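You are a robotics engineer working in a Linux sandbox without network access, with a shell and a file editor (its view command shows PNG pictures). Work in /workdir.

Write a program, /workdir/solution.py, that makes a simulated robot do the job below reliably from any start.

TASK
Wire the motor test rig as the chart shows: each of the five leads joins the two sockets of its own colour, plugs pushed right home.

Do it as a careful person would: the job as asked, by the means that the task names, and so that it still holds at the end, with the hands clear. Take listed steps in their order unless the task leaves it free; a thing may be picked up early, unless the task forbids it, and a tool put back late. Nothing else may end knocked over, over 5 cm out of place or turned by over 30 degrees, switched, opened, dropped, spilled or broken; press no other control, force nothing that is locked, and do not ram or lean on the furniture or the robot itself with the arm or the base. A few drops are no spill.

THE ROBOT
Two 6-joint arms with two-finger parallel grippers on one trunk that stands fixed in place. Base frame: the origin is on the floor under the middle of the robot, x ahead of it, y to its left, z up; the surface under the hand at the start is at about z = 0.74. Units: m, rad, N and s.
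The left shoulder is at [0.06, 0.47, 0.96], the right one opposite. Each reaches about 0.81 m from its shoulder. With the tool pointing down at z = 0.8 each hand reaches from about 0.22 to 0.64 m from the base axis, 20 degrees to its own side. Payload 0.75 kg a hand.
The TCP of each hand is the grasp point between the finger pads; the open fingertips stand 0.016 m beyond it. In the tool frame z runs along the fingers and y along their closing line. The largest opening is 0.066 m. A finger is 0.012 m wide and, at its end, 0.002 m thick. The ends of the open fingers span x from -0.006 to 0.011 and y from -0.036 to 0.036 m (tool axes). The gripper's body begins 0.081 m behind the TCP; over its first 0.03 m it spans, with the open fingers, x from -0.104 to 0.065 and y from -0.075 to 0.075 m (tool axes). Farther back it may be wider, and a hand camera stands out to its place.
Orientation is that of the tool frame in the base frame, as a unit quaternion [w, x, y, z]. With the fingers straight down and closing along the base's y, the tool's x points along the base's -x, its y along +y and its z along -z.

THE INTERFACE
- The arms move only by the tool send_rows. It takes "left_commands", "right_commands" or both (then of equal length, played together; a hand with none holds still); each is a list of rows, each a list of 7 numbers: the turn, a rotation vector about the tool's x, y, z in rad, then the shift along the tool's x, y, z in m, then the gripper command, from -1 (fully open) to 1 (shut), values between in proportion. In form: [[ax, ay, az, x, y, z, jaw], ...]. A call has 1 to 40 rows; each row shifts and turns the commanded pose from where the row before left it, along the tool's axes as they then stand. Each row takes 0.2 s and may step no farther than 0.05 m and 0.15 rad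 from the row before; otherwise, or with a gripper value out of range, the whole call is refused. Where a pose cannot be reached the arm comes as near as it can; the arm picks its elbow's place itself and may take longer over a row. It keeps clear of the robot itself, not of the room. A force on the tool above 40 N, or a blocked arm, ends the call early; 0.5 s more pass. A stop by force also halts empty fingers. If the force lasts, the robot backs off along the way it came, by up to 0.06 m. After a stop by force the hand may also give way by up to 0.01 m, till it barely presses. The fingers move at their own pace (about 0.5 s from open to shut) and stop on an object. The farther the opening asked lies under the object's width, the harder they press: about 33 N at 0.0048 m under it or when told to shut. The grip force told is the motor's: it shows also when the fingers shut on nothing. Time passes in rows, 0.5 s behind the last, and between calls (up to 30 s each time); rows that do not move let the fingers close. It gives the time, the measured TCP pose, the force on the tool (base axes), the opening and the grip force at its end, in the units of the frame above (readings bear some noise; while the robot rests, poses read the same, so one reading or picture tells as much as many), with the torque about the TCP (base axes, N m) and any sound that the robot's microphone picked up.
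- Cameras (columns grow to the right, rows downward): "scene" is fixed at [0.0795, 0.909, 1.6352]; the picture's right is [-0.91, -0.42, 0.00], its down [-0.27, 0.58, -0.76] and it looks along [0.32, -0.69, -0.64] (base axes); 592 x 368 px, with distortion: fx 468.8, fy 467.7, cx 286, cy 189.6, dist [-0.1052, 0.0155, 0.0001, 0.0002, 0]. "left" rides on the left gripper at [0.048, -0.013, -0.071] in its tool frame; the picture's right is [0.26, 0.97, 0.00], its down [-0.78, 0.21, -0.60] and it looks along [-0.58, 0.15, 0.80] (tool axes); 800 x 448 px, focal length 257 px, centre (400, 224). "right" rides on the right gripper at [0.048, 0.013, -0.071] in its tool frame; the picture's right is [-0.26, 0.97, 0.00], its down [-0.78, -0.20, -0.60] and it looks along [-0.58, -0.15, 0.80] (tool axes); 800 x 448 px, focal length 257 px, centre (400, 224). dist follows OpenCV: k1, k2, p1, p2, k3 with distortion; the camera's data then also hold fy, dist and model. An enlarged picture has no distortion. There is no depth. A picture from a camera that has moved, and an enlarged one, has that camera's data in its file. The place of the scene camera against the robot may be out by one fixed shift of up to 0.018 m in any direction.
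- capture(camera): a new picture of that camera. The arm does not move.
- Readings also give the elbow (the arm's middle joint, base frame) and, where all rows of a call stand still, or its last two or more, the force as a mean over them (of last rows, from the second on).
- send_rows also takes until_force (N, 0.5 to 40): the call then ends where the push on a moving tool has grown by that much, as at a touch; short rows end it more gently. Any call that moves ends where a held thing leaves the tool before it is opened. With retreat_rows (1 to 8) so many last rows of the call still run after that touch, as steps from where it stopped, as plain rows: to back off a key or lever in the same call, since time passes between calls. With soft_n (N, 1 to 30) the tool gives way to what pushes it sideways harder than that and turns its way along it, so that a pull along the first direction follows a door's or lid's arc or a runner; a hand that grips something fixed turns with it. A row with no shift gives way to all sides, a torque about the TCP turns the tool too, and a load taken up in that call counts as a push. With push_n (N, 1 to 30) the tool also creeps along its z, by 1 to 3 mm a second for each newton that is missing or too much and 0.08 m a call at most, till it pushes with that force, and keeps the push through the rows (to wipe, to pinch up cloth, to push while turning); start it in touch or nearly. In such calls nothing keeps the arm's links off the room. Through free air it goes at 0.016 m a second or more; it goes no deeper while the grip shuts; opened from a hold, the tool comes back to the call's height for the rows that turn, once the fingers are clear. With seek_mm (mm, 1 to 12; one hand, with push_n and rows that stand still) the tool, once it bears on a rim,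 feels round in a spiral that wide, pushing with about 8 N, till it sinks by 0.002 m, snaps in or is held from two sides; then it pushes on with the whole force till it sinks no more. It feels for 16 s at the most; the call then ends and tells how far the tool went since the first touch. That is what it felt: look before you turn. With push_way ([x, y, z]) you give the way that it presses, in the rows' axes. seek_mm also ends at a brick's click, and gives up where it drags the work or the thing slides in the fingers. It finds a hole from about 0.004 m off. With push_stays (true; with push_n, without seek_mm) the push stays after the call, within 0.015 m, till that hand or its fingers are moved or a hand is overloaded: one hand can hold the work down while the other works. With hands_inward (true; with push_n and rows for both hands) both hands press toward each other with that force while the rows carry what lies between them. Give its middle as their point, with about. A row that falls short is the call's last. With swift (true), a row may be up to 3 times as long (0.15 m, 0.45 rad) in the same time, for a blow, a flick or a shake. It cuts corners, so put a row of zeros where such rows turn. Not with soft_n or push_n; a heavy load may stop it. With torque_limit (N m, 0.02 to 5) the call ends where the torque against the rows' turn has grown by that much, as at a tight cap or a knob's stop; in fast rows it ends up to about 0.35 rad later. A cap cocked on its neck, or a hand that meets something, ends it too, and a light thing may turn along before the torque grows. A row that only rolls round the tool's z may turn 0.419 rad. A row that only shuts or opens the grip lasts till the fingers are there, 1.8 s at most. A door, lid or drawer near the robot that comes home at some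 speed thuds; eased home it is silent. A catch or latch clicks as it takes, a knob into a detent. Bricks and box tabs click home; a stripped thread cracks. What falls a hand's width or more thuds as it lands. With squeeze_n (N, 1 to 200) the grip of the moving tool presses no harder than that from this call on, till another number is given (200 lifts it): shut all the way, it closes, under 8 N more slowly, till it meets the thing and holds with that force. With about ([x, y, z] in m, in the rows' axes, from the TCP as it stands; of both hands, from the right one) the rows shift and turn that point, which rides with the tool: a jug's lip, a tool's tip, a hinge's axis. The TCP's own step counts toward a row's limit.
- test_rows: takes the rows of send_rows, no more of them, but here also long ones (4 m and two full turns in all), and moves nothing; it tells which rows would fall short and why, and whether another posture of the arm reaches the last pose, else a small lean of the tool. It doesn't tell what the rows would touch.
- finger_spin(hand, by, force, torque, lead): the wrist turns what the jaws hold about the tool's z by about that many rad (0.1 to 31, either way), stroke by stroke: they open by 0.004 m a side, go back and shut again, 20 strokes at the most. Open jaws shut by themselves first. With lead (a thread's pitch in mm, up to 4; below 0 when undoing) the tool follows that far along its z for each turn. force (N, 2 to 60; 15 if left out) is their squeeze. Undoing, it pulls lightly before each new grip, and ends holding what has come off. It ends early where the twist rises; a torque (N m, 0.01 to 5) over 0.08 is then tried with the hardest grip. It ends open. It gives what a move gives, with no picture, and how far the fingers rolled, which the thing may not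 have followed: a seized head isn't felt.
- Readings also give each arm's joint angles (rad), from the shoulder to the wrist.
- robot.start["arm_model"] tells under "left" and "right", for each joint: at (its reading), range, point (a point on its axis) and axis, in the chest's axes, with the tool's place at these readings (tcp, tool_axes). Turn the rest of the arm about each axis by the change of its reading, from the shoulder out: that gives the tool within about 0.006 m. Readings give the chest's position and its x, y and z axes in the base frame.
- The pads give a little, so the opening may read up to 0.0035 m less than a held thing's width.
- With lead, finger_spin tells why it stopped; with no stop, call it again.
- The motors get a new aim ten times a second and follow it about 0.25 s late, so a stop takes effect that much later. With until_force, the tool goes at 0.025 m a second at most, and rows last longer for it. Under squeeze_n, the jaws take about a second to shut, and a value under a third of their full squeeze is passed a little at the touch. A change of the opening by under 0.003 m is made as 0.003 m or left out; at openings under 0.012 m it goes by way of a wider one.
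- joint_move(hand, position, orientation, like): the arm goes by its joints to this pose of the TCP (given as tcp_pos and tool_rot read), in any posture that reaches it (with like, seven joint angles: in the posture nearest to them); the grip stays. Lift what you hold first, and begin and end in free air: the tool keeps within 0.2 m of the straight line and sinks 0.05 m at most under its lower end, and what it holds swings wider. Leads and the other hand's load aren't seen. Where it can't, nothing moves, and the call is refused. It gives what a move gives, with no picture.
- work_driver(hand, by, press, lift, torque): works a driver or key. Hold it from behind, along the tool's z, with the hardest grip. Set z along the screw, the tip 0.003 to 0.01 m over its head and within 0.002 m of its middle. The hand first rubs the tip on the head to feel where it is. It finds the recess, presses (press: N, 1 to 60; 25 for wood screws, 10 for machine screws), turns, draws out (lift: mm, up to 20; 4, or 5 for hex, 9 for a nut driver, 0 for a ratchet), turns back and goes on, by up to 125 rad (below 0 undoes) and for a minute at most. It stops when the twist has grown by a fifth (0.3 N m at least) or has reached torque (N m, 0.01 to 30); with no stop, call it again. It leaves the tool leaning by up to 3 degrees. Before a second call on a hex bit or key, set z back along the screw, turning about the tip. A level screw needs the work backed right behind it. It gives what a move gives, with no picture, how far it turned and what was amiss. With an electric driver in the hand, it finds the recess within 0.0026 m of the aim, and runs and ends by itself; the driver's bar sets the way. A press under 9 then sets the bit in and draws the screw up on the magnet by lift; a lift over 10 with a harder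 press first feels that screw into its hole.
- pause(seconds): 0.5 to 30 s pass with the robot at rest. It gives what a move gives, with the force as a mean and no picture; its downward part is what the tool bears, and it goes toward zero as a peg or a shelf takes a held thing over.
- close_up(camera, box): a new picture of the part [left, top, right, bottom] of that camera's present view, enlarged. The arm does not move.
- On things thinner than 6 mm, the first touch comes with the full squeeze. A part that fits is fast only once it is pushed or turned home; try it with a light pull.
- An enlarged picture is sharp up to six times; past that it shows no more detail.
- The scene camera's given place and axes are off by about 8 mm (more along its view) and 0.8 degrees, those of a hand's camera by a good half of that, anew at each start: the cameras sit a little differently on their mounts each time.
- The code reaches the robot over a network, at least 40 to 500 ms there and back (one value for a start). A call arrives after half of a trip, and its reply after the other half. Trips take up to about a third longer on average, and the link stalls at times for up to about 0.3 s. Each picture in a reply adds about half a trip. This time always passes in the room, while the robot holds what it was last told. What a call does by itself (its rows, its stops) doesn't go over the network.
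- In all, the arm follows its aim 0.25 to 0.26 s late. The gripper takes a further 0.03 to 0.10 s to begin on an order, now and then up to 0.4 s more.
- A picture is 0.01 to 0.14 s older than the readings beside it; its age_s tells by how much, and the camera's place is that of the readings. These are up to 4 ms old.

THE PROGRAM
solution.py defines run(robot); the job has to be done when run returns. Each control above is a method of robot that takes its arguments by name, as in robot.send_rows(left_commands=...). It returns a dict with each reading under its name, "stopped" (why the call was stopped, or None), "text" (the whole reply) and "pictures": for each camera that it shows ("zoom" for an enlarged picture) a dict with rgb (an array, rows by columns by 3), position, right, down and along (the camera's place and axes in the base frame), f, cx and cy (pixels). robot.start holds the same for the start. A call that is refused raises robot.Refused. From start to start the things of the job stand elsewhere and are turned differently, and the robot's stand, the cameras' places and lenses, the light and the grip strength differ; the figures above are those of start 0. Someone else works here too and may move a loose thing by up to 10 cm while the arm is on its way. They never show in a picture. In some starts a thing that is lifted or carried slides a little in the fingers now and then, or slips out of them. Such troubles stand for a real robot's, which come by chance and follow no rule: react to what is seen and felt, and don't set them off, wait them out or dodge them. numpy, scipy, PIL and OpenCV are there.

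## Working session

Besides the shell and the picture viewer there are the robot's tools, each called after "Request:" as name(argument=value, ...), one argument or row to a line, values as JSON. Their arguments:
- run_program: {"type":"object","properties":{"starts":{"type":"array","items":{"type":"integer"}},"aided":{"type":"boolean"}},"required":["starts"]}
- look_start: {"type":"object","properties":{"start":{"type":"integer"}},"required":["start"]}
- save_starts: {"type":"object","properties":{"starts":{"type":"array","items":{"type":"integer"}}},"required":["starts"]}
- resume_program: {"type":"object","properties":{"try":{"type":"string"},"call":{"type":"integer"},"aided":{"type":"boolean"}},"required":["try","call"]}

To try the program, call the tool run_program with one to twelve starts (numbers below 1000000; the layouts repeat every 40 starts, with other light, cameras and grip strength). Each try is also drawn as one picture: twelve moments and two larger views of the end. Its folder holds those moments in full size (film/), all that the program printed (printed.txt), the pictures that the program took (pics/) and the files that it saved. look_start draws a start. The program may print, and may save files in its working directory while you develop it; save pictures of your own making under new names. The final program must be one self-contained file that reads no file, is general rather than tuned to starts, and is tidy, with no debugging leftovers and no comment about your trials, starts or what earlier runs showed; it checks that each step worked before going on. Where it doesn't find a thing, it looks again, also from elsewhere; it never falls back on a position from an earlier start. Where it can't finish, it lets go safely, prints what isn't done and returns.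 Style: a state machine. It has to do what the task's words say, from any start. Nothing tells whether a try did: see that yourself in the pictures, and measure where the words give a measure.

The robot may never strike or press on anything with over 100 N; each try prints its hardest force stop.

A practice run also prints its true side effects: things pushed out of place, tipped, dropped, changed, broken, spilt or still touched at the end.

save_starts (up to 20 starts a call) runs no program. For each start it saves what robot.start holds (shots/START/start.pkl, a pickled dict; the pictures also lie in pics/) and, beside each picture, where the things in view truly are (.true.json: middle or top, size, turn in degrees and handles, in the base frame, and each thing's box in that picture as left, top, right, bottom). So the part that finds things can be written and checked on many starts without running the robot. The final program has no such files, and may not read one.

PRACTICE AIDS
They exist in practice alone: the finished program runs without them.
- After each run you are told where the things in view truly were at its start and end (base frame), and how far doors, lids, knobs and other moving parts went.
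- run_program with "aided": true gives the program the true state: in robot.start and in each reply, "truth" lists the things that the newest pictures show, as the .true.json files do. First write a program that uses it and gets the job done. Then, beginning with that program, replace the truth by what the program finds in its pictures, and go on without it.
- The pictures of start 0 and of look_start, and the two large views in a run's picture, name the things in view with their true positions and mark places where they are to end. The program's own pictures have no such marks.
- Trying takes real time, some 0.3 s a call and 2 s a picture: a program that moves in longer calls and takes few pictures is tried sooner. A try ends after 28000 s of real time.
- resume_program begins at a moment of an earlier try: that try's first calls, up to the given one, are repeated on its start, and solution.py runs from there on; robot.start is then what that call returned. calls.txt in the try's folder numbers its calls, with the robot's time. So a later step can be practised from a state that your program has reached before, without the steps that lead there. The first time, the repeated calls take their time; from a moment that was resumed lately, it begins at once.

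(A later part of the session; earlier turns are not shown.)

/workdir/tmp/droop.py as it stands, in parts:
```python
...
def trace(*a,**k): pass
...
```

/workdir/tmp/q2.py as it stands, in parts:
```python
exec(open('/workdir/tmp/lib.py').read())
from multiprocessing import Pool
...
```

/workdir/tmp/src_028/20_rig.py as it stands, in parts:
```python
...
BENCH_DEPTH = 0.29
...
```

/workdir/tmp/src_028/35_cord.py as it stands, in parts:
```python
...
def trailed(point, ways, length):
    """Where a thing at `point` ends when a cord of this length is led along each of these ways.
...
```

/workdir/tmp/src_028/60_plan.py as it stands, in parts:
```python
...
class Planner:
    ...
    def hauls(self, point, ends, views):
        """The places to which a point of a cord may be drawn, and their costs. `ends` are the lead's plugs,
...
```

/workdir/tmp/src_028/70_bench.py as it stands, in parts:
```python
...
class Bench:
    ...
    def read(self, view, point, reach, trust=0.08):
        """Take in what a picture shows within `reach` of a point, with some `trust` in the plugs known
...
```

Request:
run_program(
  starts=[4027,187,227,267,84,106,110,130],
)

```text
start 4027: the program ran to its end; ended at 1813 s after 894 calls; force stops 0; side effects: red test lead a on the floor; picture: runs/033_start4027/film.png
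truly, at the start (base frame, m): blue lead middle [0.209, -0.076, 0.742]; blue plug middle [0.219, 0.092, 0.745], turned -3.0 degrees; blue plug middle [0.198, -0.245, 0.745], turned -4.0 degrees; red lead middle [0.251, 0.056, 0.742]; red plug middle [0.224, 0.223, 0.745], turned -177.0 degrees; red plug middle [0.278, -0.111, 0.745], turned 11.0 degrees; green lead middle [0.391, -0.156, 0.742]; green plug middle [0.417, 0.011, 0.745], turned 173.0 degrees; green plug middle [0.366, -0.323, 0.745], turned -6.0 degrees; black lead middle [0.375, 0.022, 0.743]; black plug middle [0.344, 0.188, 0.745], turned -170.0 degrees; black plug middle [0.407, -0.144, 0.746], turned -79.0 degrees; yellow lead middle [0.335, -0.078, 0.743]; yellow plug middle [0.387, 0.082, 0.746], turned -101.0 degrees; yellow plug middle [0.283, -0.239, 0.745], turned -16.0 degrees; wiring chart middle [0.645, -0.086, 0.873], turned -90.0 degrees
truly, at the end (base frame, m): blue lead middle [0.392, -0.145, 0.783]; blue plug middle [0.434, -0.035, 0.778], turned 86.0 degrees; blue plug middle [0.434, -0.285, 0.778], turned 87.0 degrees; green lead middle [0.366, -0.151, 0.762]; green plug middle [0.434, -0.117, 0.778], turned 88.0 degrees; green plug middle [0.434, -0.245, 0.778], turned -92.0 degrees; black lead middle [0.392, 0.037, 0.778]; black plug middle [0.434, 0.129, 0.778], turned 91.0 degrees; black plug middle [0.434, 0.046, 0.778], turned 92.0 degrees; yellow lead middle [0.384, -0.099, 0.778]; yellow plug middle [0.434, -0.076, 0.778], turned -87.0 degrees; yellow plug middle [0.434, -0.203, 0.778], turned -92.0 degrees; scrap tray middle [0.4, -0.525, 0.751], turned -90.0 degrees; clutch nut middle [0.26, -0.62, 0.746], turned -90.0 degrees; drive unit middle [0.38, -0.688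, 0.79], turned -90.0 degrees
not done: socket 1 from the left (red, +) has no plug
not done: socket 4 from the left (red, +) has no plug
seated 8 picks 20 troubles 0 real 2026 cpu 89

start 187: the program ran to its end; ended at 1202 s after 688 calls; force stops 0; side effects: none; picture: runs/033_start187/film.png
truly, at the start (base frame, m): blue lead middle [0.209, -0.076, 0.742]; blue plug middle [0.198, -0.245, 0.745], turned -4.0 degrees; red lead middle [0.251, 0.056, 0.742]; red plug middle [0.224, 0.223, 0.745], turned -177.0 degrees; red plug middle [0.278, -0.111, 0.745], turned 11.0 degrees; green lead middle [0.391, -0.156, 0.742]; green plug middle [0.417, 0.011, 0.745], turned 173.0 degrees; green plug middle [0.366, -0.323, 0.745], turned -6.0 degrees; black lead middle [0.375, 0.022, 0.743]; black plug middle [0.344, 0.188, 0.745], turned -170.0 degrees; black plug middle [0.407, -0.144, 0.746], turned -79.0 degrees; yellow lead middle [0.335, -0.078, 0.743]; yellow plug middle [0.387, 0.082, 0.746], turned -101.0 degrees; yellow plug middle [0.283, -0.239, 0.745], turned -16.0 degrees; wiring chart middle [0.645, -0.086, 0.873], turned -90.0 degrees
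truly, at the end (base frame, m): blue lead middle [0.378, -0.162, 0.773]; blue plug middle [0.434, -0.035, 0.778], turned -89.0 degrees; blue plug middle [0.434, -0.286, 0.778], turned -90.0 degrees; red lead middle [0.35, 0.089, 0.769]; red plug middle [0.434, 0.171, 0.778], turned -90.0 degrees; red plug middle [0.434, 0.006, 0.778], turned -90.0 degrees; green lead middle [0.376, -0.152, 0.757]; green plug middle [0.434, -0.117, 0.778], turned 101.0 degrees; green plug middle [0.434, -0.245, 0.778], turned -90.0 degrees; black lead middle [0.349, 0.095, 0.763]; black plug middle [0.434, 0.13, 0.778], turned 90.0 degrees; black plug middle [0.434, 0.047, 0.778], turned 90.0 degrees; yellow lead middle [0.349, -0.142, 0.756]; yellow plug middle [0.434, -0.076, 0.778], turned -87.0 degrees; yellow plug middle [0.434, -0.204, 0.778], turned -91.0 degrees; scrap tray middle [0.4, -0.525, 0.751], turned -90.0 degrees
seated 10 picks 18 troubles 0 real 1164 cpu 56

start 227: the program ran to its end; ended at 1087 s after 542 calls; force stops 0; side effects: none; picture: runs/033_start227/film.png
truly, at the start (base frame, m): blue lead middle [0.209, -0.076, 0.742]; blue plug middle [0.219, 0.092, 0.745], turned -3.0 degrees; blue plug middle [0.198, -0.245, 0.745], turned -4.0 degrees; red lead middle [0.251, 0.056, 0.742]; red plug middle [0.224, 0.223, 0.745], turned -177.0 degrees; red plug middle [0.278, -0.111, 0.745], turned 11.0 degrees; green lead middle [0.391, -0.156, 0.742]; green plug middle [0.417, 0.011, 0.745], turned 173.0 degrees; green plug middle [0.366, -0.323, 0.745], turned -6.0 degrees; black lead middle [0.375, 0.022, 0.743]; black plug middle [0.344, 0.188, 0.745], turned -170.0 degrees; black plug middle [0.407, -0.144, 0.746], turned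 -79.0 degrees; yellow lead middle [0.335, -0.078, 0.743]; yellow plug middle [0.387, 0.082, 0.746], turned -101.0 degrees; yellow plug middle [0.283, -0.239, 0.745], turned -16.0 degrees
truly, at the end (base frame, m): blue lead middle [0.375, -0.162, 0.773]; blue plug middle [0.434, -0.035, 0.778], turned -90.0 degrees; blue plug middle [0.434, -0.286, 0.778], turned -90.0 degrees; red lead middle [0.349, 0.087, 0.77]; red plug middle [0.434, 0.171, 0.778], turned -82.0 degrees; red plug middle [0.434, 0.006, 0.778], turned 89.0 degrees; green lead middle [0.356, -0.174, 0.758]; green plug middle [0.434, -0.117, 0.778], turned 86.0 degrees; green plug middle [0.434, -0.245, 0.778], turned -89.0 degrees; black lead middle [0.343, 0.079, 0.766]; black plug middle [0.434, 0.129, 0.778], turned 90.0 degrees; black plug middle [0.434, 0.047, 0.778], turned 81.0 degrees; yellow lead middle [0.348, -0.143, 0.759]; yellow plug middle [0.434, -0.076, 0.778], turned -79.0 degrees; yellow plug middle [0.434, -0.204, 0.778], turned -92.0 degrees; scrap tray middle [0.4, -0.525, 0.751], turned -90.0 degrees
seated 10 picks 13 troubles 0 real 889 cpu 43

start 267: the program ran to its end; ended at 1232 s after 635 calls; force stops 0; side effects: none; picture: runs/033_start267/film.png
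truly, at the start (base frame, m): blue lead middle [0.209, -0.076, 0.742]; blue plug middle [0.219, 0.092, 0.745], turned -3.0 degrees; red lead middle [0.251, 0.056, 0.742]; red plug middle [0.224, 0.223, 0.745], turned -177.0 degrees; red plug middle [0.278, -0.111, 0.745], turned 11.0 degrees; green lead middle [0.391, -0.156, 0.742]; green plug middle [0.417, 0.011, 0.745], turned 173.0 degrees; green plug middle [0.366, -0.323, 0.745], turned -6.0 degrees; black lead middle [0.375, 0.022, 0.743]; black plug middle [0.344, 0.188, 0.745], turned -170.0 degrees; black plug middle [0.407, -0.144, 0.746], turned -79.0 degrees; yellow lead middle [0.335, -0.078, 0.743]; yellow plug middle [0.387, 0.082, 0.746], turned -101.0 degrees; yellow plug middle [0.283, -0.239, 0.745], turned -16.0 degrees; wiring chart middle [0.645, -0.086, 0.873], turned -90.0 degrees; scrap tray middle [0.4, -0.525, 0.751], turned -90.0 degrees
truly, at the end (base frame, m): blue lead middle [0.375, -0.161, 0.772]; blue plug middle [0.434, -0.035, 0.778], turned -90.0 degrees; blue plug middle [0.434, -0.286, 0.778], turned -90.0 degrees; red lead middle [0.351, 0.088, 0.763]; red plug middle [0.434, 0.17, 0.778], turned -90.0 degrees; red plug middle [0.434, 0.006, 0.778], turned -89.0 degrees; green lead middle [0.365, -0.169, 0.756]; green plug middle [0.434, -0.117, 0.778], turned 91.0 degrees; green plug middle [0.434, -0.245, 0.778], turned 99.0 degrees; black lead middle [0.346, 0.089, 0.769]; black plug middle [0.434, 0.047, 0.778], turned -90.0 degrees; black plug middle [0.434, 0.129, 0.778], turned -90.0 degrees; yellow lead middle [0.35, -0.157, 0.757]; yellow plug middle [0.434, -0.076, 0.778], turned 90.0 degrees; yellow plug middle [0.434, -0.204, 0.778], turned -106.0 degrees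; scrap tray middle [0.4, -0.525, 0.751], turned -90.0 degrees
seated 10 picks 15 troubles 0 real 1123 cpu 53

start 84: the program ran to its end; ended at 1133 s after 690 calls; force stops 0; side effects: none; picture: runs/033_start84/film.png
truly, at the start (base frame, m): blue lead middle [0.226, 0.111, 0.745]; blue plug middle [0.247, 0.277, 0.746], turned 179.0 degrees; blue plug middle [0.222, -0.057, 0.746], turned 5.0 degrees; red lead middle [0.236, -0.014, 0.743]; red plug middle [0.264, 0.143, 0.746], turned -109.0 degrees; red plug middle [0.253, -0.18, 0.745], turned -172.0 degrees; green lead middle [0.32, 0.129, 0.742]; green plug middle [0.328, 0.298, 0.745], turned 178.0 degrees; green plug middle [0.314, -0.04, 0.745], turned -1.0 degrees; black lead middle [0.388, 0.1, 0.742]; black plug middle [0.368, 0.268, 0.745], turned -177.0 degrees; black plug middle [0.409, -0.068, 0.745], turned 9.0 degrees; yellow lead middle [0.386, -0.029, 0.744]; yellow plug middle [0.416, 0.137, 0.746], turned -125.0 degrees; yellow plug middle [0.369, -0.197, 0.745], turned -2.0 degrees; wiring chart middle [0.645, 0.04, 0.873], turned -90.0 degrees
truly, at the end (base frame, m): blue lead middle [0.376, -0.06, 0.777]; blue plug middle [0.434, 0.065, 0.778], turned 91.0 degrees; blue plug middle [0.434, -0.186, 0.778], turned 89.0 degrees; red lead middle [0.35, 0.185, 0.77]; red plug middle [0.434, 0.271, 0.778], turned 90.0 degrees; red plug middle [0.434, 0.106, 0.778], turned 90.0 degrees; green lead middle [0.349, -0.07, 0.764]; green plug middle [0.434, -0.017, 0.778], turned 90.0 degrees; green plug middle [0.434, -0.145, 0.778], turned 90.0 degrees; black lead middle [0.346, 0.188, 0.759]; black plug middle [0.434, 0.23, 0.778], turned 89.0 degrees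; black plug middle [0.434, 0.147, 0.778], turned -70.0 degrees; yellow lead middle [0.349, -0.042, 0.758]; yellow plug middle [0.434, 0.024, 0.778], turned -87.0 degrees; yellow plug middle [0.434, -0.104, 0.778], turned 96.0 degrees; clutch nut middle [0.26, -0.52, 0.746], turned -90.0 degrees
seated 10 picks 18 troubles 0 real 1023 cpu 56

start 106: the program ran to its end; ended at 1985 s after 927 calls; force stops 0; side effects: none; picture: runs/033_start106/film.png
truly, at the start (base frame, m): blue lead middle [0.261, 0.04, 0.742]; blue plug middle [0.279, 0.208, 0.745], turned -5.0 degrees; blue plug middle [0.243, -0.128, 0.745], turned -6.0 degrees; red lead middle [0.386, 0.072, 0.744]; red plug middle [0.348, 0.236, 0.745], turned 178.0 degrees; red plug middle [0.423, -0.091, 0.745], turned 10.0 degrees; green lead middle [0.32, -0.166, 0.742]; green plug middle [0.29, 0.001, 0.745], turned -170.0 degrees; green plug middle [0.351, -0.332, 0.745], turned 11.0 degrees; black lead middle [0.375, 0.092, 0.742]; black plug middle [0.402, 0.258, 0.745], turned 177.0 degrees; black plug middle [0.348, -0.074, 0.745], turned -13.0 degrees; yellow lead middle [0.438, -0.155, 0.742]; yellow plug middle [0.441, 0.014, 0.745], turned 11.0 degrees; yellow plug middle [0.441, -0.324, 0.745], turned 168.0 degrees; wiring chart middle [0.647, -0.067, 0.873], turned -90.0 degrees
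truly, at the end (base frame, m): blue lead middle [0.376, -0.163, 0.772]; blue plug middle [0.434, -0.035, 0.778], turned 90.0 degrees; blue plug middle [0.434, -0.286, 0.778], turned 90.0 degrees; red lead middle [0.369, 0.106, 0.774]; red plug middle [0.434, 0.006, 0.778], turned 89.0 degrees; red plug middle [0.434, 0.171, 0.778], turned 78.0 degrees; green lead middle [0.361, -0.194, 0.772]; green plug middle [0.434, -0.117, 0.778], turned -80.0 degrees; green plug middle [0.434, -0.245, 0.778], turned 92.0 degrees; black lead middle [0.344, 0.092, 0.761]; black plug middle [0.434, 0.13, 0.778], turned -90.0 degrees; black plug middle [0.434, 0.047, 0.778], turned -90.0 degrees; yellow lead middle [0.354, -0.158, 0.759]; yellow plug middle [0.434, -0.076, 0.778], turned -93.0 degrees; yellow plug middle [0.434, -0.204, 0.778], turned -93.0 degrees; scrap tray middle [0.4, -0.525, 0.751], turned -90.0 degrees
fetch: stopped in row 15 (left hand): the force on the tool changed by as much as was asked; the commanded pose now lies on the row's line, as far along as the tool got
seated 10 picks 23 troubles 1 real 1943 cpu 90

start 110: the program ran to its end; ended at 932 s after 599 calls; force stops 0; side effects: none; picture: runs/033_start110/film.png
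truly, at the start (base frame, m): blue lead middle [0.258, -0.15, 0.743]; blue plug middle [0.249, 0.019, 0.746], turned -85.0 degrees; blue plug middle [0.265, -0.318, 0.745], turned -161.0 degrees; red lead middle [0.264, 0.043, 0.743]; red plug middle [0.266, 0.212, 0.745], turned -168.0 degrees; red plug middle [0.263, -0.125, 0.746], turned -89.0 degrees; green lead middle [0.312, -0.145, 0.742]; green plug middle [0.313, 0.024, 0.745], turned 179.0 degrees; green plug middle [0.312, -0.314, 0.745], turned 1.0 degrees; black lead middle [0.339, 0.002, 0.742]; black plug middle [0.345, 0.171, 0.745], turned 177.0 degrees; black plug middle [0.334, -0.167, 0.745], turned 10.0 degrees; yellow lead middle [0.397, 0.017, 0.742]; yellow plug middle [0.379, 0.185, 0.745], turned -176.0 degrees; yellow plug middle [0.416, -0.151, 0.745], turned 7.0 degrees; wiring chart middle [0.645, -0.01, 0.873], turned -90.0 degrees
truly, at the end (base frame, m): blue lead middle [0.376, -0.112, 0.772]; blue plug middle [0.434, 0.015, 0.778], turned 90.0 degrees; blue plug middle [0.434, -0.236, 0.778], turned 90.0 degrees; red lead middle [0.35, 0.138, 0.767]; red plug middle [0.434, 0.221, 0.778], turned 90.0 degrees; red plug middle [0.434, 0.056, 0.778], turned 90.0 degrees; green lead middle [0.346, -0.131, 0.768]; green plug middle [0.434, -0.067, 0.778], turned -78.0 degrees; green plug middle [0.434, -0.195, 0.778], turned 88.0 degrees; black lead middle [0.349, 0.138, 0.766]; black plug middle [0.434, 0.179, 0.778], turned 82.0 degrees; black plug middle [0.434, 0.097, 0.778], turned 90.0 degrees; yellow lead middle [0.349, -0.089, 0.756]; yellow plug middle [0.434, -0.026, 0.778], turned -89.0 degrees; yellow plug middle [0.434, -0.154, 0.778], turned 97.0 degrees; scrap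 tray middle [0.4, -0.475, 0.751], turned -90.0 degrees
seated 10 picks 15 troubles 0 real 872 cpu 42

start 130: the program ran to its end; ended at 1385 s after 710 calls; force stops 0; side effects: none; picture: runs/033_start130/film.png
truly, at the start (base frame, m): blue lead middle [0.268, -0.114, 0.742]; blue plug middle [0.291, 0.053, 0.745], turned -7.0 degrees; blue plug middle [0.245, -0.282, 0.745], turned -8.0 degrees; red lead middle [0.453, -0.007, 0.742]; red plug middle [0.459, 0.162, 0.745], turned 96.0 degrees; red plug middle [0.445, -0.176, 0.745], turned 25.0 degrees; green lead middle [0.363, -0.115, 0.742]; green plug middle [0.36, 0.054, 0.745], turned -179.0 degrees; green plug middle [0.368, -0.284, 0.745], turned 3.0 degrees; black lead middle [0.391, 0.004, 0.742]; black plug middle [0.404, 0.173, 0.745], turned 175.0 degrees; black plug middle [0.378, -0.164, 0.745], turned -4.0 degrees; yellow lead middle [0.428, -0.106, 0.742]; yellow plug middle [0.439, 0.062, 0.745], turned 173.0 degrees; yellow plug middle [0.419, -0.275, 0.745], turned 0.0 degrees; wiring chart middle [0.697, -0.13, 0.873], turned -90.0 degrees
truly, at the end (base frame, m): blue lead middle [0.426, -0.162, 0.775]; blue plug middle [0.484, -0.035, 0.778], turned 91.0 degrees; blue plug middle [0.484, -0.286, 0.778], turned -54.0 degrees; red lead middle [0.458, 0.115, 0.804]; red plug middle [0.484, 0.171, 0.778], turned -90.0 degrees; red plug middle [0.484, 0.006, 0.778], turned -91.0 degrees; green lead middle [0.401, -0.168, 0.763]; green plug middle [0.484, -0.117, 0.778], turned 88.0 degrees; green plug middle [0.484, -0.245, 0.778], turned 90.0 degrees; black lead middle [0.393, 0.088, 0.762]; black plug middle [0.484, 0.13, 0.778], turned -90.0 degrees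; black plug middle [0.484, 0.047, 0.778], turned -90.0 degrees; yellow lead middle [0.397, -0.135, 0.759]; yellow plug middle [0.484, -0.076, 0.778], turned 83.0 degrees; yellow plug middle [0.484, -0.204, 0.778], turned -90.0 degrees; scrap tray middle [0.45, -0.525, 0.751], turned -90.0 degrees
seated 10 picks 18 troubles 0 real 1290 cpu 57
```

```bash
cd /workdir; python3 tmp/ev.py '033_*'; grep -v '^\.' runs/033_start4027/trace.txt | grep -v sight | head -90 | cut -c1-220
```

```text
== 033_start106 s Fyel? s yel7 yel5 gre8 gre6 Fbla s Fblu s Fblu s blu4 s 
  439 fetch blue None; fetch cost 3.7 least 2.0 8; pinch left 201.9 -24.2 heading 172 tilt 28 off -1.6 0.4 -2.2 w 0.0007 to 327.9 168.5; 455 STOP  stopped in row 15 (left hand): the force on the tool changed by as much as was asked; the
   s Fbla? s Fred s Fred? s Fbla blu9 Fred bla1 bla2 
  759 fetch red 309.2 83.5; fetch cost 1.3 least 1.2 27; pinch left 284.0 173.5 heading 49 tilt 15 off 1.4 -2.0 -0.6 w 0.0 to 302.1 262.1; drawn w 0.0
   red3 Fred Fred red0 
  927 END picks 23 troubles 1
== 033_start110 yel7 yel5 gre6 gre8 
  207 take blue 266.7 -314.3 -87 -> 9 right 17 0; grip 19 off -1.2 -0.6 0.9 w 0.0099; line; MISS; line; in; push
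   blu4 Fbla bla2 
  357 take black 341.6 236.3 -59 -> 1 left 17 -16; grip 19 off -0.1 -1.4 -5.6 w 0.0
   bla1 
  404 fetch red 382.0 -59.6; fetch cost 6.2 least 2.9 27; pinch left 410.2 42.5 heading -70 tilt 15 off 1.4 -4.2 0.4 w 0.0 to 267.8 120.6; drawn w 0.0
  423 fetch red 393.2 -61.4; fetch cost 2.8 least 2.3 25; pinch left 383.7 49.2 heading -27 tilt 15 off -2.0 -1.3 -1.4 w 0.0 to 270.4 153.0; drawn w 0.0
   Fred s 
  467 take red 272.7 368.1 90 -> 0 left 22 0; grip 19 off -0.3 0.1 -0.1 w 0.0099; line; MISS; line; MISS; line; in; push
   red3 
  599 END picks 15 troubles 0
== 033_start130 yel5 Fred s yel7 s Fbla? s gre6 gre8 bla1 Fbla 
  365 take black 341.2 -25.6 -49 -> 2 left 22 0; grip 19 off -0.3 0.6 0.7 w 0.0097; line; MISS; line; in; push
   blu4 blu9 Fred s Fred Fred s Fred red3 Fred red0 
  710 END picks 18 troubles 0
== 033_start187 Fblu s yel7 Fbla yel5 gre6 gre8 
  249 take blue 351.6 308.9 99 -> 4 left 22 0; grip 19 off 0.5 0.4 1.2 w 0.0097; line; MISS; line; in; push
   s Fblu? 
  351 take blue 256.4 73.6 -143 -> 9 left 22 0 relay; grip 19 off 0.5 -2.0 -0.8 w 0.0099; lay 298.3 -17.0 -45
   blu9 Fbla s bla2 bla1 Fred s red3 s Fred 
  603 take red 212.5 -135.1 162 -> 0 right 22 0 relay; grip 19 off 0.3 0.5 1.0 w 0.0099; lay 293.7 12.2 0
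   red0 
  688 END picks 18 troubles 0
== 033_start227 Fblu s yel7 Fbla s yel5 gre6 gre8 blu4 blu9 Fbla bla1 bla2 red3 red0 
  542 END picks 13 troubles 0
== 033_start267 Fblu s yel7 Fbla s Fbla? s yel5 gre6 gre8 blu4 blu9 red3 red0 
  460 fetch black 339.1 -329.5; fetch cost 7.4 least 4.1 27; pinch right 274.1 -285.2 heading 118 tilt 40 off 4.1 2.0 -0.7 w 0.0008 to 240.0 141.3; drawn w 0.0
   s Fbla? bla1 bla2 
  635 END picks 15 troubles 0
== 033_start4027 Fblu s Fblu? s yel7 Fbla s yel5 gre6 s Fbla? s Fbla? gre8 blu4 Fblu s blu9 Fred s bla1 Fbla 
  620 take black 339.3 7.8 116 -> 2 right 22 -8; grip 19 off 0.1 2.6 -1.4 w 0.0097; line(p-14 0.81 tip -23.2,2.9,-3.2); line; in; push
   Fred s Fred s Fred s Fred s 
  804 fetch red None
   s 
  836 fetch red None
   s 
  868 fetch red None
  894 END picks 20 troubles 0
== 033_start84 yel5 Fbla s yel7 Fgre gre6 
  216 take green 274.7 52.1 -101 -> 8 left 17 0 relay; grip 19 off -0.5 0.6 -0.0 w 0.0099; lay 293.9 55.0 45
  235 take green 272.3 9.5 -35 -> 8 right 17 8; grip 19 off 1.2 -1.2 -0.6 w 0.0099; line(p10 0.92 tip -19.7,-1.1,5.3); line; in; push
   blu4 blu9 s Fbla? s Fbla s Fbla bla1 bla2 Fred s Fred s red0 red3 
  690 END picks 18 troubles 0
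15 survey 7 7 [ 0.0326  0.46   -0.0167  0.7782] 6.0 4.5 -3.1 -116.7 -3.2 17.8 -0.4 3.6 -0.1 -1.1 0.2 1.0 6.1 -5.7 -0.0 -0.0 -0.0 -2.7
31 survey 7 7 [ 0.0083  0.4474 -0.0269  0.7782] -8.5 -1.0 0.5 59.7 -28.3 37.4 2.1 1.2 0.2 -0.6 0.2 0.7 2.9 -2.7 -0.0 0.6 0.7 -0.9
54 scan [('blue', '202.6 -235.3', np.float64(0.96), np.float64(0.29)), ('yellow', '288.9 -229.0', np.float64(1.04), np.float64(0.0)), ('green', '372.2 -311.7', np.float64(0.89), np.float64(0.0)), ('black', '410.6 -133.0'
56 layers bla/gre blu/bla red/bla yel/bla
56 fetch blue 202.6 -235.3
63   fetch cost 4.8 least 2.3 29
73   pinch left 222.8 17.3 heading -131 tilt 40 off -1.4 0.3 -0.4 w 0.0016 to 359.3 235.1
75   drawn w 0.0016
79 layers blu/bla blu/red yel/bla
79 search blue
110 fetch blue None
115   fetch cost 0.7 least 0.7 29
124   pinch left 353.5 299.2 heading 97 tilt 15 off -1.1 -0.1 -0.7 w 0.0104 to 326.8 237.8
126   drawn w 0.0103
130 layers blu/bla blu/red red/bla yel/bla
130 search blue
151 take yellow 288.6 -228.8 -107 -> 7 right 22 -8  [0. 0. 0. 0.]
160   grip 19 [0. 0. 0. 0.] off -0.3 -0.6 -1.1 w 0.0097
167   line held -0.0 0.4 0.6 pitch -0 0.91 roll 0 tip -20.4 1.2 0.7
174   in 3.9 0.9 0.4
180   push snap 15.8 0.7 0.7
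184 socket 1.0 0.91 -0.1 0
186 layers bla/gre blu/bla blu/red yel/bla yel/gre
186 fetch black 403.8 -111.5
193   fetch cost 2.3 least 1.6 26
203   pinch right 383.8 -34.9 heading 86 tilt 15 off -0.2 0.3 -1.1 w 0.0021 to 297.9 -302.2
205   drawn w 0.002
209 layers bla/red bla/yel blu/bla blu/red red/bla yel/bla yel/gre
209 search black
215 take yellow 297.1 -137.1 72 -> 5 right 17 8  [0.38 0.45 0.32 0.46]
224   grip 16 [0.29 0.38 0.24 0.42] off -1.5 0.7 -2.0 w 0.0103
231   line held 0.7 0.1 1.8 pitch -1 0.93 roll 0 tip -18.7 0.8 0.8
237   in 4.0 0.3 0.7
244   push snap 18.0 0.4 1.6
248 socket 0.99 0.95 0.1 2
250 layers bla/red blu/bla blu/red red/bla yel/bla yel/gre
250 take green 418.8 14.0 80 -> 6 right 22 -16  [0. 0. 0. 0.]
259   grip 19 [0.01 0.   0.01 0.  ] off -1.3 2.6 -2.8 w 0.0099
266   line held 0.4 0.3 0.8 pitch 0 0.86 roll 0 tip -19.4 1.9 0.4
272   in 3.9 0.7 0.0
277   push snap 15.5 0.8 0.2
281 socket 1.0 0.93 0.2 0
283 layers bla/red bla/yel blu/bla blu/red gre/yel red/bla yel/bla yel/gre
285 search black
316 fetch black None
321   fetch cost 7.2 least 4.2 23
329   pinch right 333.8 -249.0 heading 144 tilt 15 off -0.8 0.7 0.4 w 0.0018 to 233.7 85.8
331   drawn w 0.0017
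335 layers bla/blu bla/gre bla/red bla/yel blu/red gre/yel red/yel yel/bla yel/gre
335 search black
370 fetch black None
379   fetch cost 5.2 least 4.3 5
389   pinch left 294.4 34.9 heading -28 tilt 15 off -0.2 0.4 -2.4 w 0.001 to 391.8 -39.3
391   drawn w 0.001
395 layers bla/blu bla/gre bla/yel blu/bla blu/red gre/yel red/bla red/yel yel/bla yel/blu yel/gre
398 take green 379.5 -316.9 -67 -> 8 right 22 0  [0.08 0.12 0.05 0.11]
407   grip 19 [0.01 0.03 0.   0.04] off -0.3 -1.0 -0.6 w 0.0097
414   line held -0.9 0.2 0.5 pitch -1 0.74 roll -8 tip -20.5 0.8 0.3
420   in 3.8 0.3 -0.0
427   push snap 15.7 0.4 -0.1
431 socket 0.99 0.9 -0.2 2
433 layers bla/blu bla/gre bla/yel blu/bla blu/red gre/bla gre/yel red/bla red/yel yel/bla yel/blu yel/gre
433 take blue 343.3 125.2 124 -> 4 right 22 -16  [0. 0. 0. 0.]
442   grip 19 [0. 0. 0. 0.] off 0.6 0.9 -2.9 w 0.0101
449   line held -0.9 0.4 -0.5 pitch -1 0.89 roll 8 tip -20.3 1.5 -0.6
456   in 4.6 0.4 0.6
464   push snap 20.1 0.4 1.7
468 socket 1.0 0.91 -0.5 -2
470 layers bla/gre bla/yel blu/bla blu/red gre/bla gre/yel red/bla red/yel yel/bla yel/blu yel/gre
470 fetch blue 218.2 -132.7
476   fetch cost 1.3 least 0.8 19
485   pinch right 239.8 -102.9 heading -163 tilt 15 off -0.2 1.0 -3.1 w 0.0017 to 262.9 -218.5
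487   drawn w 0.0017
491 layers bla/gre bla/yel blu/bla blu/yel gre/bla gre/yel yel/bla yel/gre
491 search blue
493 take blue 241.7 -232.2 -127 -> 9 right 17 -16  [0.12 0.12 0.12 0.09]
502   grip 19 [0. 0. 0. 0.] off -0.2 -0.7 -2.4 w 0.0103
509   line held -1.5 -0.1 0.4 pitch -2 0.9 roll -8 tip -20.5 0.6 -0.4
515   in 3.3 0.3 -0.0
521   push snap 15.3 0.1 0.3
525 socket 1.0 0.95 -0.1 0
527 layers bla/blu bla/gre bla/yel blu/gre blu/yel yel/blu yel/gre
527 fetch red 289.9 -115.9
534   fetch cost 2.3 least 2.3 30
544   pinch right 274.2 -60.7 heading 118 tilt 15 off -0.3 -0.6 -2.9 w 0.0023 to 265.3 -392.9
546   drawn w 0.0022
550 layers bla/blu bla/gre bla/yel blu/bla blu/gre blu/yel gre/bla red/bla yel/bla yel/blu yel/gre
550 search red
556 take black 325.4 -93.7 90 -> 1 right 22 8  [0.   0.   0.   0.04]
565   grip 19 [0.   0.06 0.   0.22] off -0.0 0.7 -1.7 w 0.0099
```

View /workdir/runs/033_start4027/film.png

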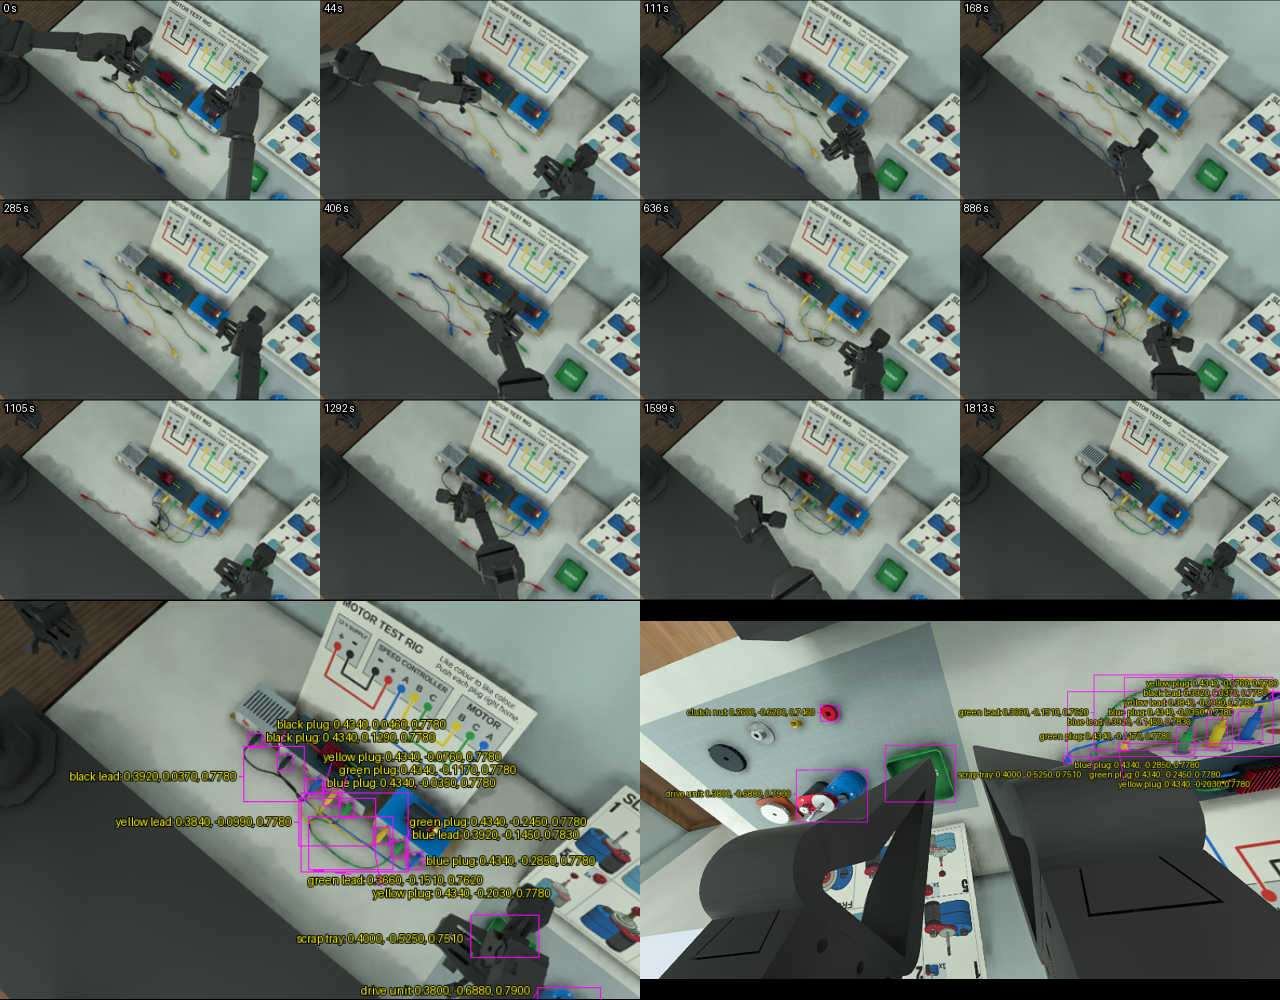

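```bash
cd /workdir && awk '{n=$1; sub(/^\.+/,"",n); if (n+0>=520 && n+0<=810) print}' runs/033_start4027/trace.txt | grep -v -E 'sight|bear|tip|saw (bla|yel|blu|gre)' | cut -c1-200; ls runs/033_start4027/film; cat src/35_cord.py
```

```text
521   push snap 15.3 0.1 0.3
.521 RELEASE
525 socket 1.0 0.95 -0.1 0
.525 CHOOSE
.527   saw red 289.9 -115.9 -80 0.99
527 layers bla/blu bla/gre bla/yel blu/gre blu/yel yel/blu yel/gre
.527 FETCH
527 fetch red 289.9 -115.9
.529   saw red 289.3 -115.8 -80 1.0
.531   saw red 289.3 -115.7 -80 0.99
.534   saw red 229.2 209.5 100 1.01
.534   snags [0]
534   fetch cost 2.3 least 2.3 30
544   pinch right 274.2 -60.7 heading 118 tilt 15 off -0.3 -0.6 -2.9 w 0.0023 to 265.3 -392.9
546   drawn w 0.0022
.546 LET_GO
.548 CHOOSE
.550   saw red 240.2 -120.6 92 0.85
550 layers bla/blu bla/gre bla/yel blu/bla blu/gre blu/yel gre/bla red/bla yel/bla yel/blu yel/gre
.550 SEARCH
550 search red
.554   saw red 239.5 -120.2 93 1.03
.556   saw red 288.4 -444.7 -78 0.92
.556 CHOOSE
.556 TAKE
556 take black 325.4 -93.7 90 -> 1 right 22 8  [0.   0.   0.   0.04]
565   grip 19 [0.   0.06 0.   0.22] off -0.0 0.7 -1.7 w 0.0099
.565 LIFT
.566 CARRY
.568 LINE_UP
.572    merit 0.77
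.572 ENTER
581   in 5.1 0.6 1.2
.581 PUSH
589   push snap 16.3 0.6 1.3
.589 RELEASE
593 socket 0.99 0.92 -0.2 2
.593 CHOOSE
.595   saw red 240.0 -120.9 92 0.94
595 layers bla/blu blu/gre blu/yel red/bla yel/bla
.595 FETCH
595 fetch black 345.0 -29.8
.605   snags [0]
605   fetch cost 13.0 least 13.0 6
614   pinch right 344.7 -29.7 heading 123 tilt 15 off 1.1 2.1 -0.7 w 0.0097 to 294.9 26.9
616   drawn w 0.0097
.616 LET_GO
.618 CHOOSE
.620   saw red 240.0 -120.8 92 0.94
620 layers bla/blu blu/yel gre/yel red/bla yel/bla yel/blu yel/gre
.620 TAKE
620 take black 339.3 7.8 116 -> 2 right 22 -8  [0. 0. 0. 0.]
629   grip 19 [0. 0. 0. 0.] off 0.1 2.6 -1.4 w 0.0097
.629 LIFT
.630 CARRY
.632 LINE_UP
.636    merit 0.15
.636 BACK_OFF
.637 CARRY
.638 LINE_UP
.642    merit 0.45
.642 ENTER
651   in 4.6 0.7 0.5
.651 PUSH
659   push snap 16.7 0.4 0.2
.659 RELEASE
663 socket 0.88 0.88 -0.6 4
.663 CHOOSE
.665   saw red 240.1 -121.0 92 0.92
665 layers bla/yel gre/yel red/bla yel/bla yel/gre
.667   saw red 288.4 -444.9 -78 1.02
.667 CHOOSE
.667 FETCH
667 fetch red 288.4 -444.9
.669   saw red 288.2 -444.8 -78 1.03
.671   saw red 288.6 -444.8 -78 1.03
.673   saw red 239.6 -120.4 93 0.97
.673   snags [0]
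673   fetch cost 2.8 least 2.8 29
682   pinch right 268.5 -385.3 heading 123 tilt 15 off -0.6 -0.2 -3.1 w 0.002 to 264.9 -303.1
684   drawn w 0.002
.684 LET_GO
.686 CHOOSE
.688   saw red 233.3 -66.5 60 0.83
688 layers bla/yel gre/yel red/bla yel/bla yel/gre
.688 SEARCH
688 search red
.690   saw red 297.4 -360.1 -66 0.99
.690 CHOOSE
.690 FETCH
690 fetch red 297.4 -360.1
.692   saw red 297.4 -360.1 -66 1.03
.694   saw red 297.5 -359.9 -66 1.05
.696   saw red 233.1 -65.8 60 0.89
.696   snags [0]
696   fetch cost 3.1 least 3.1 30
705   pinch right 277.9 -319.0 heading 127 tilt 15 off 0.4 0.2 -2.9 w 0.0022 to 264.6 -243.3
707   drawn w 0.0022
.707 LET_GO
.709 CHOOSE
711 layers bla/yel blu/yel gre/yel red/bla yel/gre
.711 SEARCH
711 search red
.713   saw red 294.1 -281.8 -50 0.98
.715   saw red 294.4 -282.1 -52 0.96
.719   saw red 294.7 -282.1 -50 0.86
.721   saw red 294.3 -282.5 -49 0.74
.725   saw red 225.5 0.4 53 0.71
.725 CHOOSE
.725 FETCH
725 fetch red 294.7 -282.1
.727   saw red 294.3 -282.3 -50 1.02
.729   saw red 294.7 -282.5 -50 0.7
.731   saw red 224.6 0.1 53 0.89
.733   saw red 224.7 0.5 53 1.01
.735   saw red 224.7 0.7 53 1.0
.735   saw red 288.9 -276.0 129 0.5
.735   snags [0]
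735   fetch cost 3.2 least 3.2 15
744   pinch right 260.6 -243.2 heading 139 tilt 15 off -1.4 -0.1 -3.0 w 0.0022 to 263.9 -393.9
746   drawn w 0.0022
.746 LET_GO
.748 CHOOSE
.750   saw red 221.4 -124.5 90 0.81
750 layers bla/yel gre/yel red/bla yel/bla yel/gre
.750 SEARCH
750 search red
.752   saw red 305.1 -434.7 -48 0.74
.752 CHOOSE
.752 FETCH
752 fetch red 305.1 -434.7
.754   saw red 305.2 -434.3 -49 1.01
.756   saw red 305.9 -435.1 -49 0.73
.758   saw red 220.9 -124.5 90 0.88
.758   snags [0]
758   fetch cost 6.5 least 3.6 30
767   pinch right 217.7 -250.4 heading 151 tilt 28 off -1.4 -1.5 0.5 w 0.0016 to 206.7 -96.7
769   drawn w 0.001
.769 LET_GO
.771 CHOOSE
773 layers bla/yel gre/yel yel/gre
.773 SEARCH
773 search red
.804 FETCH
804 fetch red None
.804 CHOOSE
.804 SEARCH
804 search red
00_0s.png
01_44s.png
02_111s.png
03_168s.png
04_285s.png
05_406s.png
06_636s.png
07_886s.png
08_1105s.png
09_1292s.png
10_1599s.png
11_1813s.png


# ---------------------------------------------------------------- cords

CORD, CORD_RADIUS, CORD_STEP = 0.32, 0.002, 0.006
CORD_LENGTHS = np.arange(0, CORD + 0.048, CORD_STEP)
ON_PLUG = -np.outer(0.014 + CORD_LENGTHS[:5], X)
RING = np.array([[r * np.cos(a), r * np.sin(a), 0] for r in (0.3, 0.65, 1) for a in np.arange(0, 360, 30) * DEG])


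def likeness_in(views, colour, points):
    """A colour's likeness at these points, from several pictures together."""
    each = np.array([sample(view.likeness(colour), view.project(points)) for view in views])
    return np.where(each.max(0) > 0, each.max(0), each.min(0))


def covered(views, colour, points):
    """Whether any other lead than this one shows at these points."""
    return np.max([likeness_in(views, other, points) for other in COLOURS if other != colour], axis=0) > 0.7


def clutter(views, colour, points, radius):
    """The share of the bench round each point that the other leads cover."""
    return covered(views, colour, points[:, None] + radius * RING).mean(1)


def follow_cord(views, colour, plug, table):
    """The way of a lead from this plug's middle to the other's: points at CORD_LENGTHS, and how well each is seen."""
    bends = np.linspace(-0.45, 0.45, 7)
    ways, headings, merits = apply(plug, ON_PLUG)[None], np.array([heading_of(plug) + np.pi]), np.zeros(1)
    for length in CORD_LENGTHS[len(ON_PLUG):]:
        merits, headings = (merits[:, None] - 2 * bends ** 2).ravel(), (headings[:, None] + bends).ravel()
        ways, axes = np.repeat(ways, len(bends), 0), np.stack([np.cos(headings), np.sin(headings), 0 * headings], 1)
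        ahead = ways[:, -1] + CORD_STEP * axes
        ahead[:, 2] = np.interp(length, (0.045, 0.175), (plug[2, 3], table + CORD_RADIUS))
        across = np.cross(Z, axes)[:, None] * [[-0.0014], [0], [0.0014]]
        seen = likeness_in(views, colour, ahead[:, None] + across).mean(1)
        again = np.linalg.norm(ways[:, :-2] - ahead[:, None], axis=2).min(1, initial=1) < CORD_STEP
        merits += np.where(again, -0.5, seen)
        order = np.argsort(-merits)
        cells = np.round(np.c_[ahead[:, :2] / 0.0015, headings / 0.3])[order]
        keep = order[np.sort(np.unique(cells, axis=0, return_index=True)[1])[:500]]
        ways, headings, merits = np.concatenate([ways, ahead[:, None]], 1)[keep], headings[keep], merits[keep]
    return ways[0], likeness_in(views, colour, ways[0])


def crossings(view, table):
    """Where a picture shows one lead cut in two by another that lies over it: (lower, upper, point)."""
    width = 2 * CORD_RADIUS * view.scale(view.cast([view.width / 2, view.height / 2], table))
    reach, pieces, found = np.ones((2 * round(1.4 * width) + 1,) * 2), {}, []
    for colour in COLOURS:
        _, labels, sizes, _ = cv2.connectedComponentsWithStats((view.likeness(colour) > 0).astype(np.uint8))
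        pieces[colour] = np.where(sizes[labels, cv2.CC_STAT_AREA] > 2.5 * width ** 2, labels, 0).astype(np.float32)
    for lower, labels in pieces.items():
        between = cv2.dilate(labels, reach) > cv2.erode(np.where(labels > 0, labels, 1e6), reach)
        for upper in set(COLOURS) - {lower}:
            _, _, sizes, middles = cv2.connectedComponentsWithStats((between & (pieces[upper] > 0)).astype(np.uint8))
            found += [(lower, upper, view.cast(uv, table))
                      for uv, size in zip(middles[1:], sizes[1:, cv2.CC_STAT_AREA]) if size > 0.7 * width ** 2]
    return found


def trailed(point, ways, length):
    """Where a thing at `point` ends when a cord of this length is led along each of these ways.
    The cord draws it and, being stiff, also pushes it."""
    least = 0.7 * min(length, np.linalg.norm(point - ways[0, 0]))
    for ahead in ways:
        distance = np.linalg.norm(point - ahead, axis=1, keepdims=True) + 1e-9
        point = point + (point - ahead) * (np.clip(distance, least, length) / distance - 1)
    return point


def foreign(colour, other):
    """Whether one is a supply lead and the other a motor lead. Hooked together, such two are too short."""
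    return (colour in SUPPLY) != (other in SUPPLY)


def blocks(m, points):
    """Whether a plug in socket `m` keeps the fingers from plugs at these points of the rig's frame."""
    return (points[..., 0] > -0.065) & (abs(points[..., 1] - SOCKET_POINTS[m, 1]) < 0.06)


def traps(colour, points, k=None):
    """Whether the finished lead of this colour lies round these points of the rig's frame,
    or between them and socket `k`."""
    left, right = [y for other, _, y in SOCKETS if other == colour]
    reach, (x, y, _) = 0.045 + 0.42 * np.sqrt(CORD ** 2 - (left - right) ** 2), np.moveaxis(points, -1, 0)
    if k is not None and foreign(colour, SOCKETS[k][0]):
        left, right = (np.inf, right) if SOCKET_POINTS[k, 1] < right else (left, -np.inf)
    return (x > -reach) & (y > right - 0.025) & (y < left + 0.025) & (k is None or colour != SOCKETS[k][0])
```

```bash
cd /workdir && grep -n BENCH_DEPTH src/20_rig.py; cat > tmp/hauls.py <<'EOF'
exec(open('/workdir/tmp/lib.py').read())
import re
H=[]
for d in sorted(sum([glob.glob('/workdir/runs/'+g) for g in sys.argv[1:]],[])):
    if not os.path.exists(d+'/trace.txt'): continue
    L=[l.lstrip('.').split() for l in open(d+'/trace.txt')]
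    rig=[l for l in L if l[1]=='survey']; 
    if not rig: continue
    rx,ry=[float(v) for v in re.findall(r'-?\d+\.\d*',' '.join(rig[-1]))[1:3]]
    for i,l in enumerate(L):
        if l[1]!='pinch': continue
        j=max(k for k in range(i) if L[k][1]=='fetch' and L[k][2]!='cost'); col=L[j][2]
        if L[i+1][1]!='drawn': continue
        w=float(L[i+1][3]); p=np.array(l[3:5],float); g=np.array(l[-2:],float); hd=float(l[6]); w0=float(l[l.index('w')+1])
        def saws(rng):
            out=[]
            for k in rng:
                if L[k][1]=='saw' and L[k][2]==col and float(L[k][6])>0.75:
                    q=np.array(L[k][3:6],float)
                    if all(np.linalg.norm(q[:2]-o[:2])>20 for o in out): out.append(q)
            return out
        before=saws(range(i,j,-1))
        e=next((k for k in range(i+1,len(L)) if L[k][1] in('pinch','grip')),len(L))
        after=saws(range(i+2,e))
        H.append(dict(run=os.path.basename(d),call=l[0],col=col,p=p,g=g,w=w,w0=w0,before=before,after=after,rig=(rx*1000,ry*1000),hd=hd))
pickle.dump(H,open('/workdir/tmp/hauls.pkl','wb')); print(len(H))
rows=[]
for h in H:
    if h['w']<0.0005 or not h['before'] or not h['after']: continue
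    p,g=np.r_[h['p'],0]/1000,np.r_[h['g'],0]/1000; corner=np.array([g[0],p[1],0])
    ways=np.vstack([np.linspace(p,corner,6),np.linspace(corner,g,8)])[:,None]
    for b in h['before']:
        m=np.r_[b[:2],0]/1000; dist=np.linalg.norm(m-p)
        if dist>0.17: continue
        rigid=m+g-p; tr=trailed(m,ways,dist+0.004)[0]
        c=[a for a in h['after'] if np.linalg.norm(a[:2]/1000-g[:2])<dist+0.04]
        if len(c)!=1: continue
        a=np.r_[c[0][:2],0]/1000
        rows.append((dist*1000,np.linalg.norm(a-rigid)*1000,np.linalg.norm(a-tr)*1000,np.linalg.norm(a-(tr+rigid)/2)*1000,abs((c[0][2]-b[2]+180)%360-180),np.linalg.norm(tr-rigid)*1000))
R=np.array(rows)
for lo,hi in ((0,30),(30,50),(50,65),(65,80),(80,100),(100,125),(125,170)):
    Q=R[(R[:,0]>=lo)&(R[:,0]<hi)]
    if len(Q): print(lo,hi,len(Q),'rigid',np.percentile(Q[:,1],[50,90]).round(),'trailed',np.percentile(Q[:,2],[50,90]).round(),'half',np.percentile(Q[:,3],[50,90]).round(),'turn',np.percentile(Q[:,4],[50,90]).round())
E=np.array([h['g'][0]-(h['rig'][0]-BENCH_DEPTH*1000) for h in H]); print('goal from edge',np.percentile(E,[0,1,2,5,10,25,50]).round())
for h,e in zip(H,E):
    if e<62: print(h['run'],h['call'],h['col'],h['p'],h['g'],round(e))
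EOF
python3 tmp/hauls.py '02[0-9]_*' '033_*'
```

```text
15:BENCH_DEPTH = 0.29
351
0 30 10 rigid [ 5. 16.] trailed [38. 60.] half [21. 30.] turn [10. 28.]
30 50 67 rigid [10. 24.] trailed [41. 90.] half [23. 44.] turn [12. 36.]
50 65 54 rigid [11. 40.] trailed [ 60. 113.] half [42. 57.] turn [12. 38.]
65 80 36 rigid [22. 85.] trailed [ 93. 151.] half [53. 73.] turn [16. 88.]
80 100 39 rigid [ 28. 128.] trailed [ 65. 173.] half [64. 89.] turn [ 31. 129.]
100 125 29 rigid [ 31. 171.] trailed [ 28. 121.] half [48. 80.] turn [ 28. 144.]
125 170 9 rigid [ 74. 229.] trailed [ 28. 108.] half [ 43. 120.] turn [ 40. 140.]
goal from edge [ 19.  22.  48.  50.  79. 109. 112.]
020_start49 366 red [ 434.3 -231.7] [259.4  10.3] 50
020_start55 78 red [502.9 162.9] [279.1 141.5] 23
021_start29 292 yellow [399.7  93. ] [304.2 140.2] 49
021_start47 173 yellow [ 391.7 -300.3] [296.7 -14.8] 50
021_start47 361 black [ 428.5 -112.3] [297.4  24.4] 51
021_start47 379 red [463.9 -29.1] [266.  110.7] 20
021_start47 397 red [ 407.8 -158.8] [ 291.2 -428.4] 45
021_start52 149 green [332.2  -2.3] [250.6 -70.7] 48
021_start56 412 blue [445.4  83.8] [276.5 -72.7] 19
021_start58 253 black [ 464.5 -154.6] [ 270.  -405.2] 20
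021_start58 315 red [380.9 -48. ] [ 299.3 -105.2] 50
021_start58 452 black [ 353.9 -356.2] [ 298.3 -414.5] 49
021_start62 216 black [326.4 114.1] [225.2 385.6] 19
021_start66 1717 blue [ 208.6 -180.6] [205.8  17.8] 49
021_start67 728 red [ 306.8 -163.3] [ 207.9 -366.5] 49
021_start89 243 red [ 433.3 -232.5] [259.8  10.4] 50
023_start90 491 red [ 364.7 -313.5] [256.3 164.4] 50
023_start93 334 yellow [409.5  15.5] [251.5 236.9] 48
026_start107 601 red [ 224.2 -279.6] [208.2 -66.7] 49
026_start42 367 yellow [509.3 267.3] [ 297.6 -170.7] 50
026_start53 316 yellow [409.3  14.9] [251.6 236.2] 49
027_start56 558 blue [368.6 223.3] [ 307.2 -155.2] 50
033_start106 546 red [ 319.5 -285.5] [ 204.1 -102.3] 45
033_start4027 767 red [ 217.7 -250.4] [206.7 -96.7] 49
```

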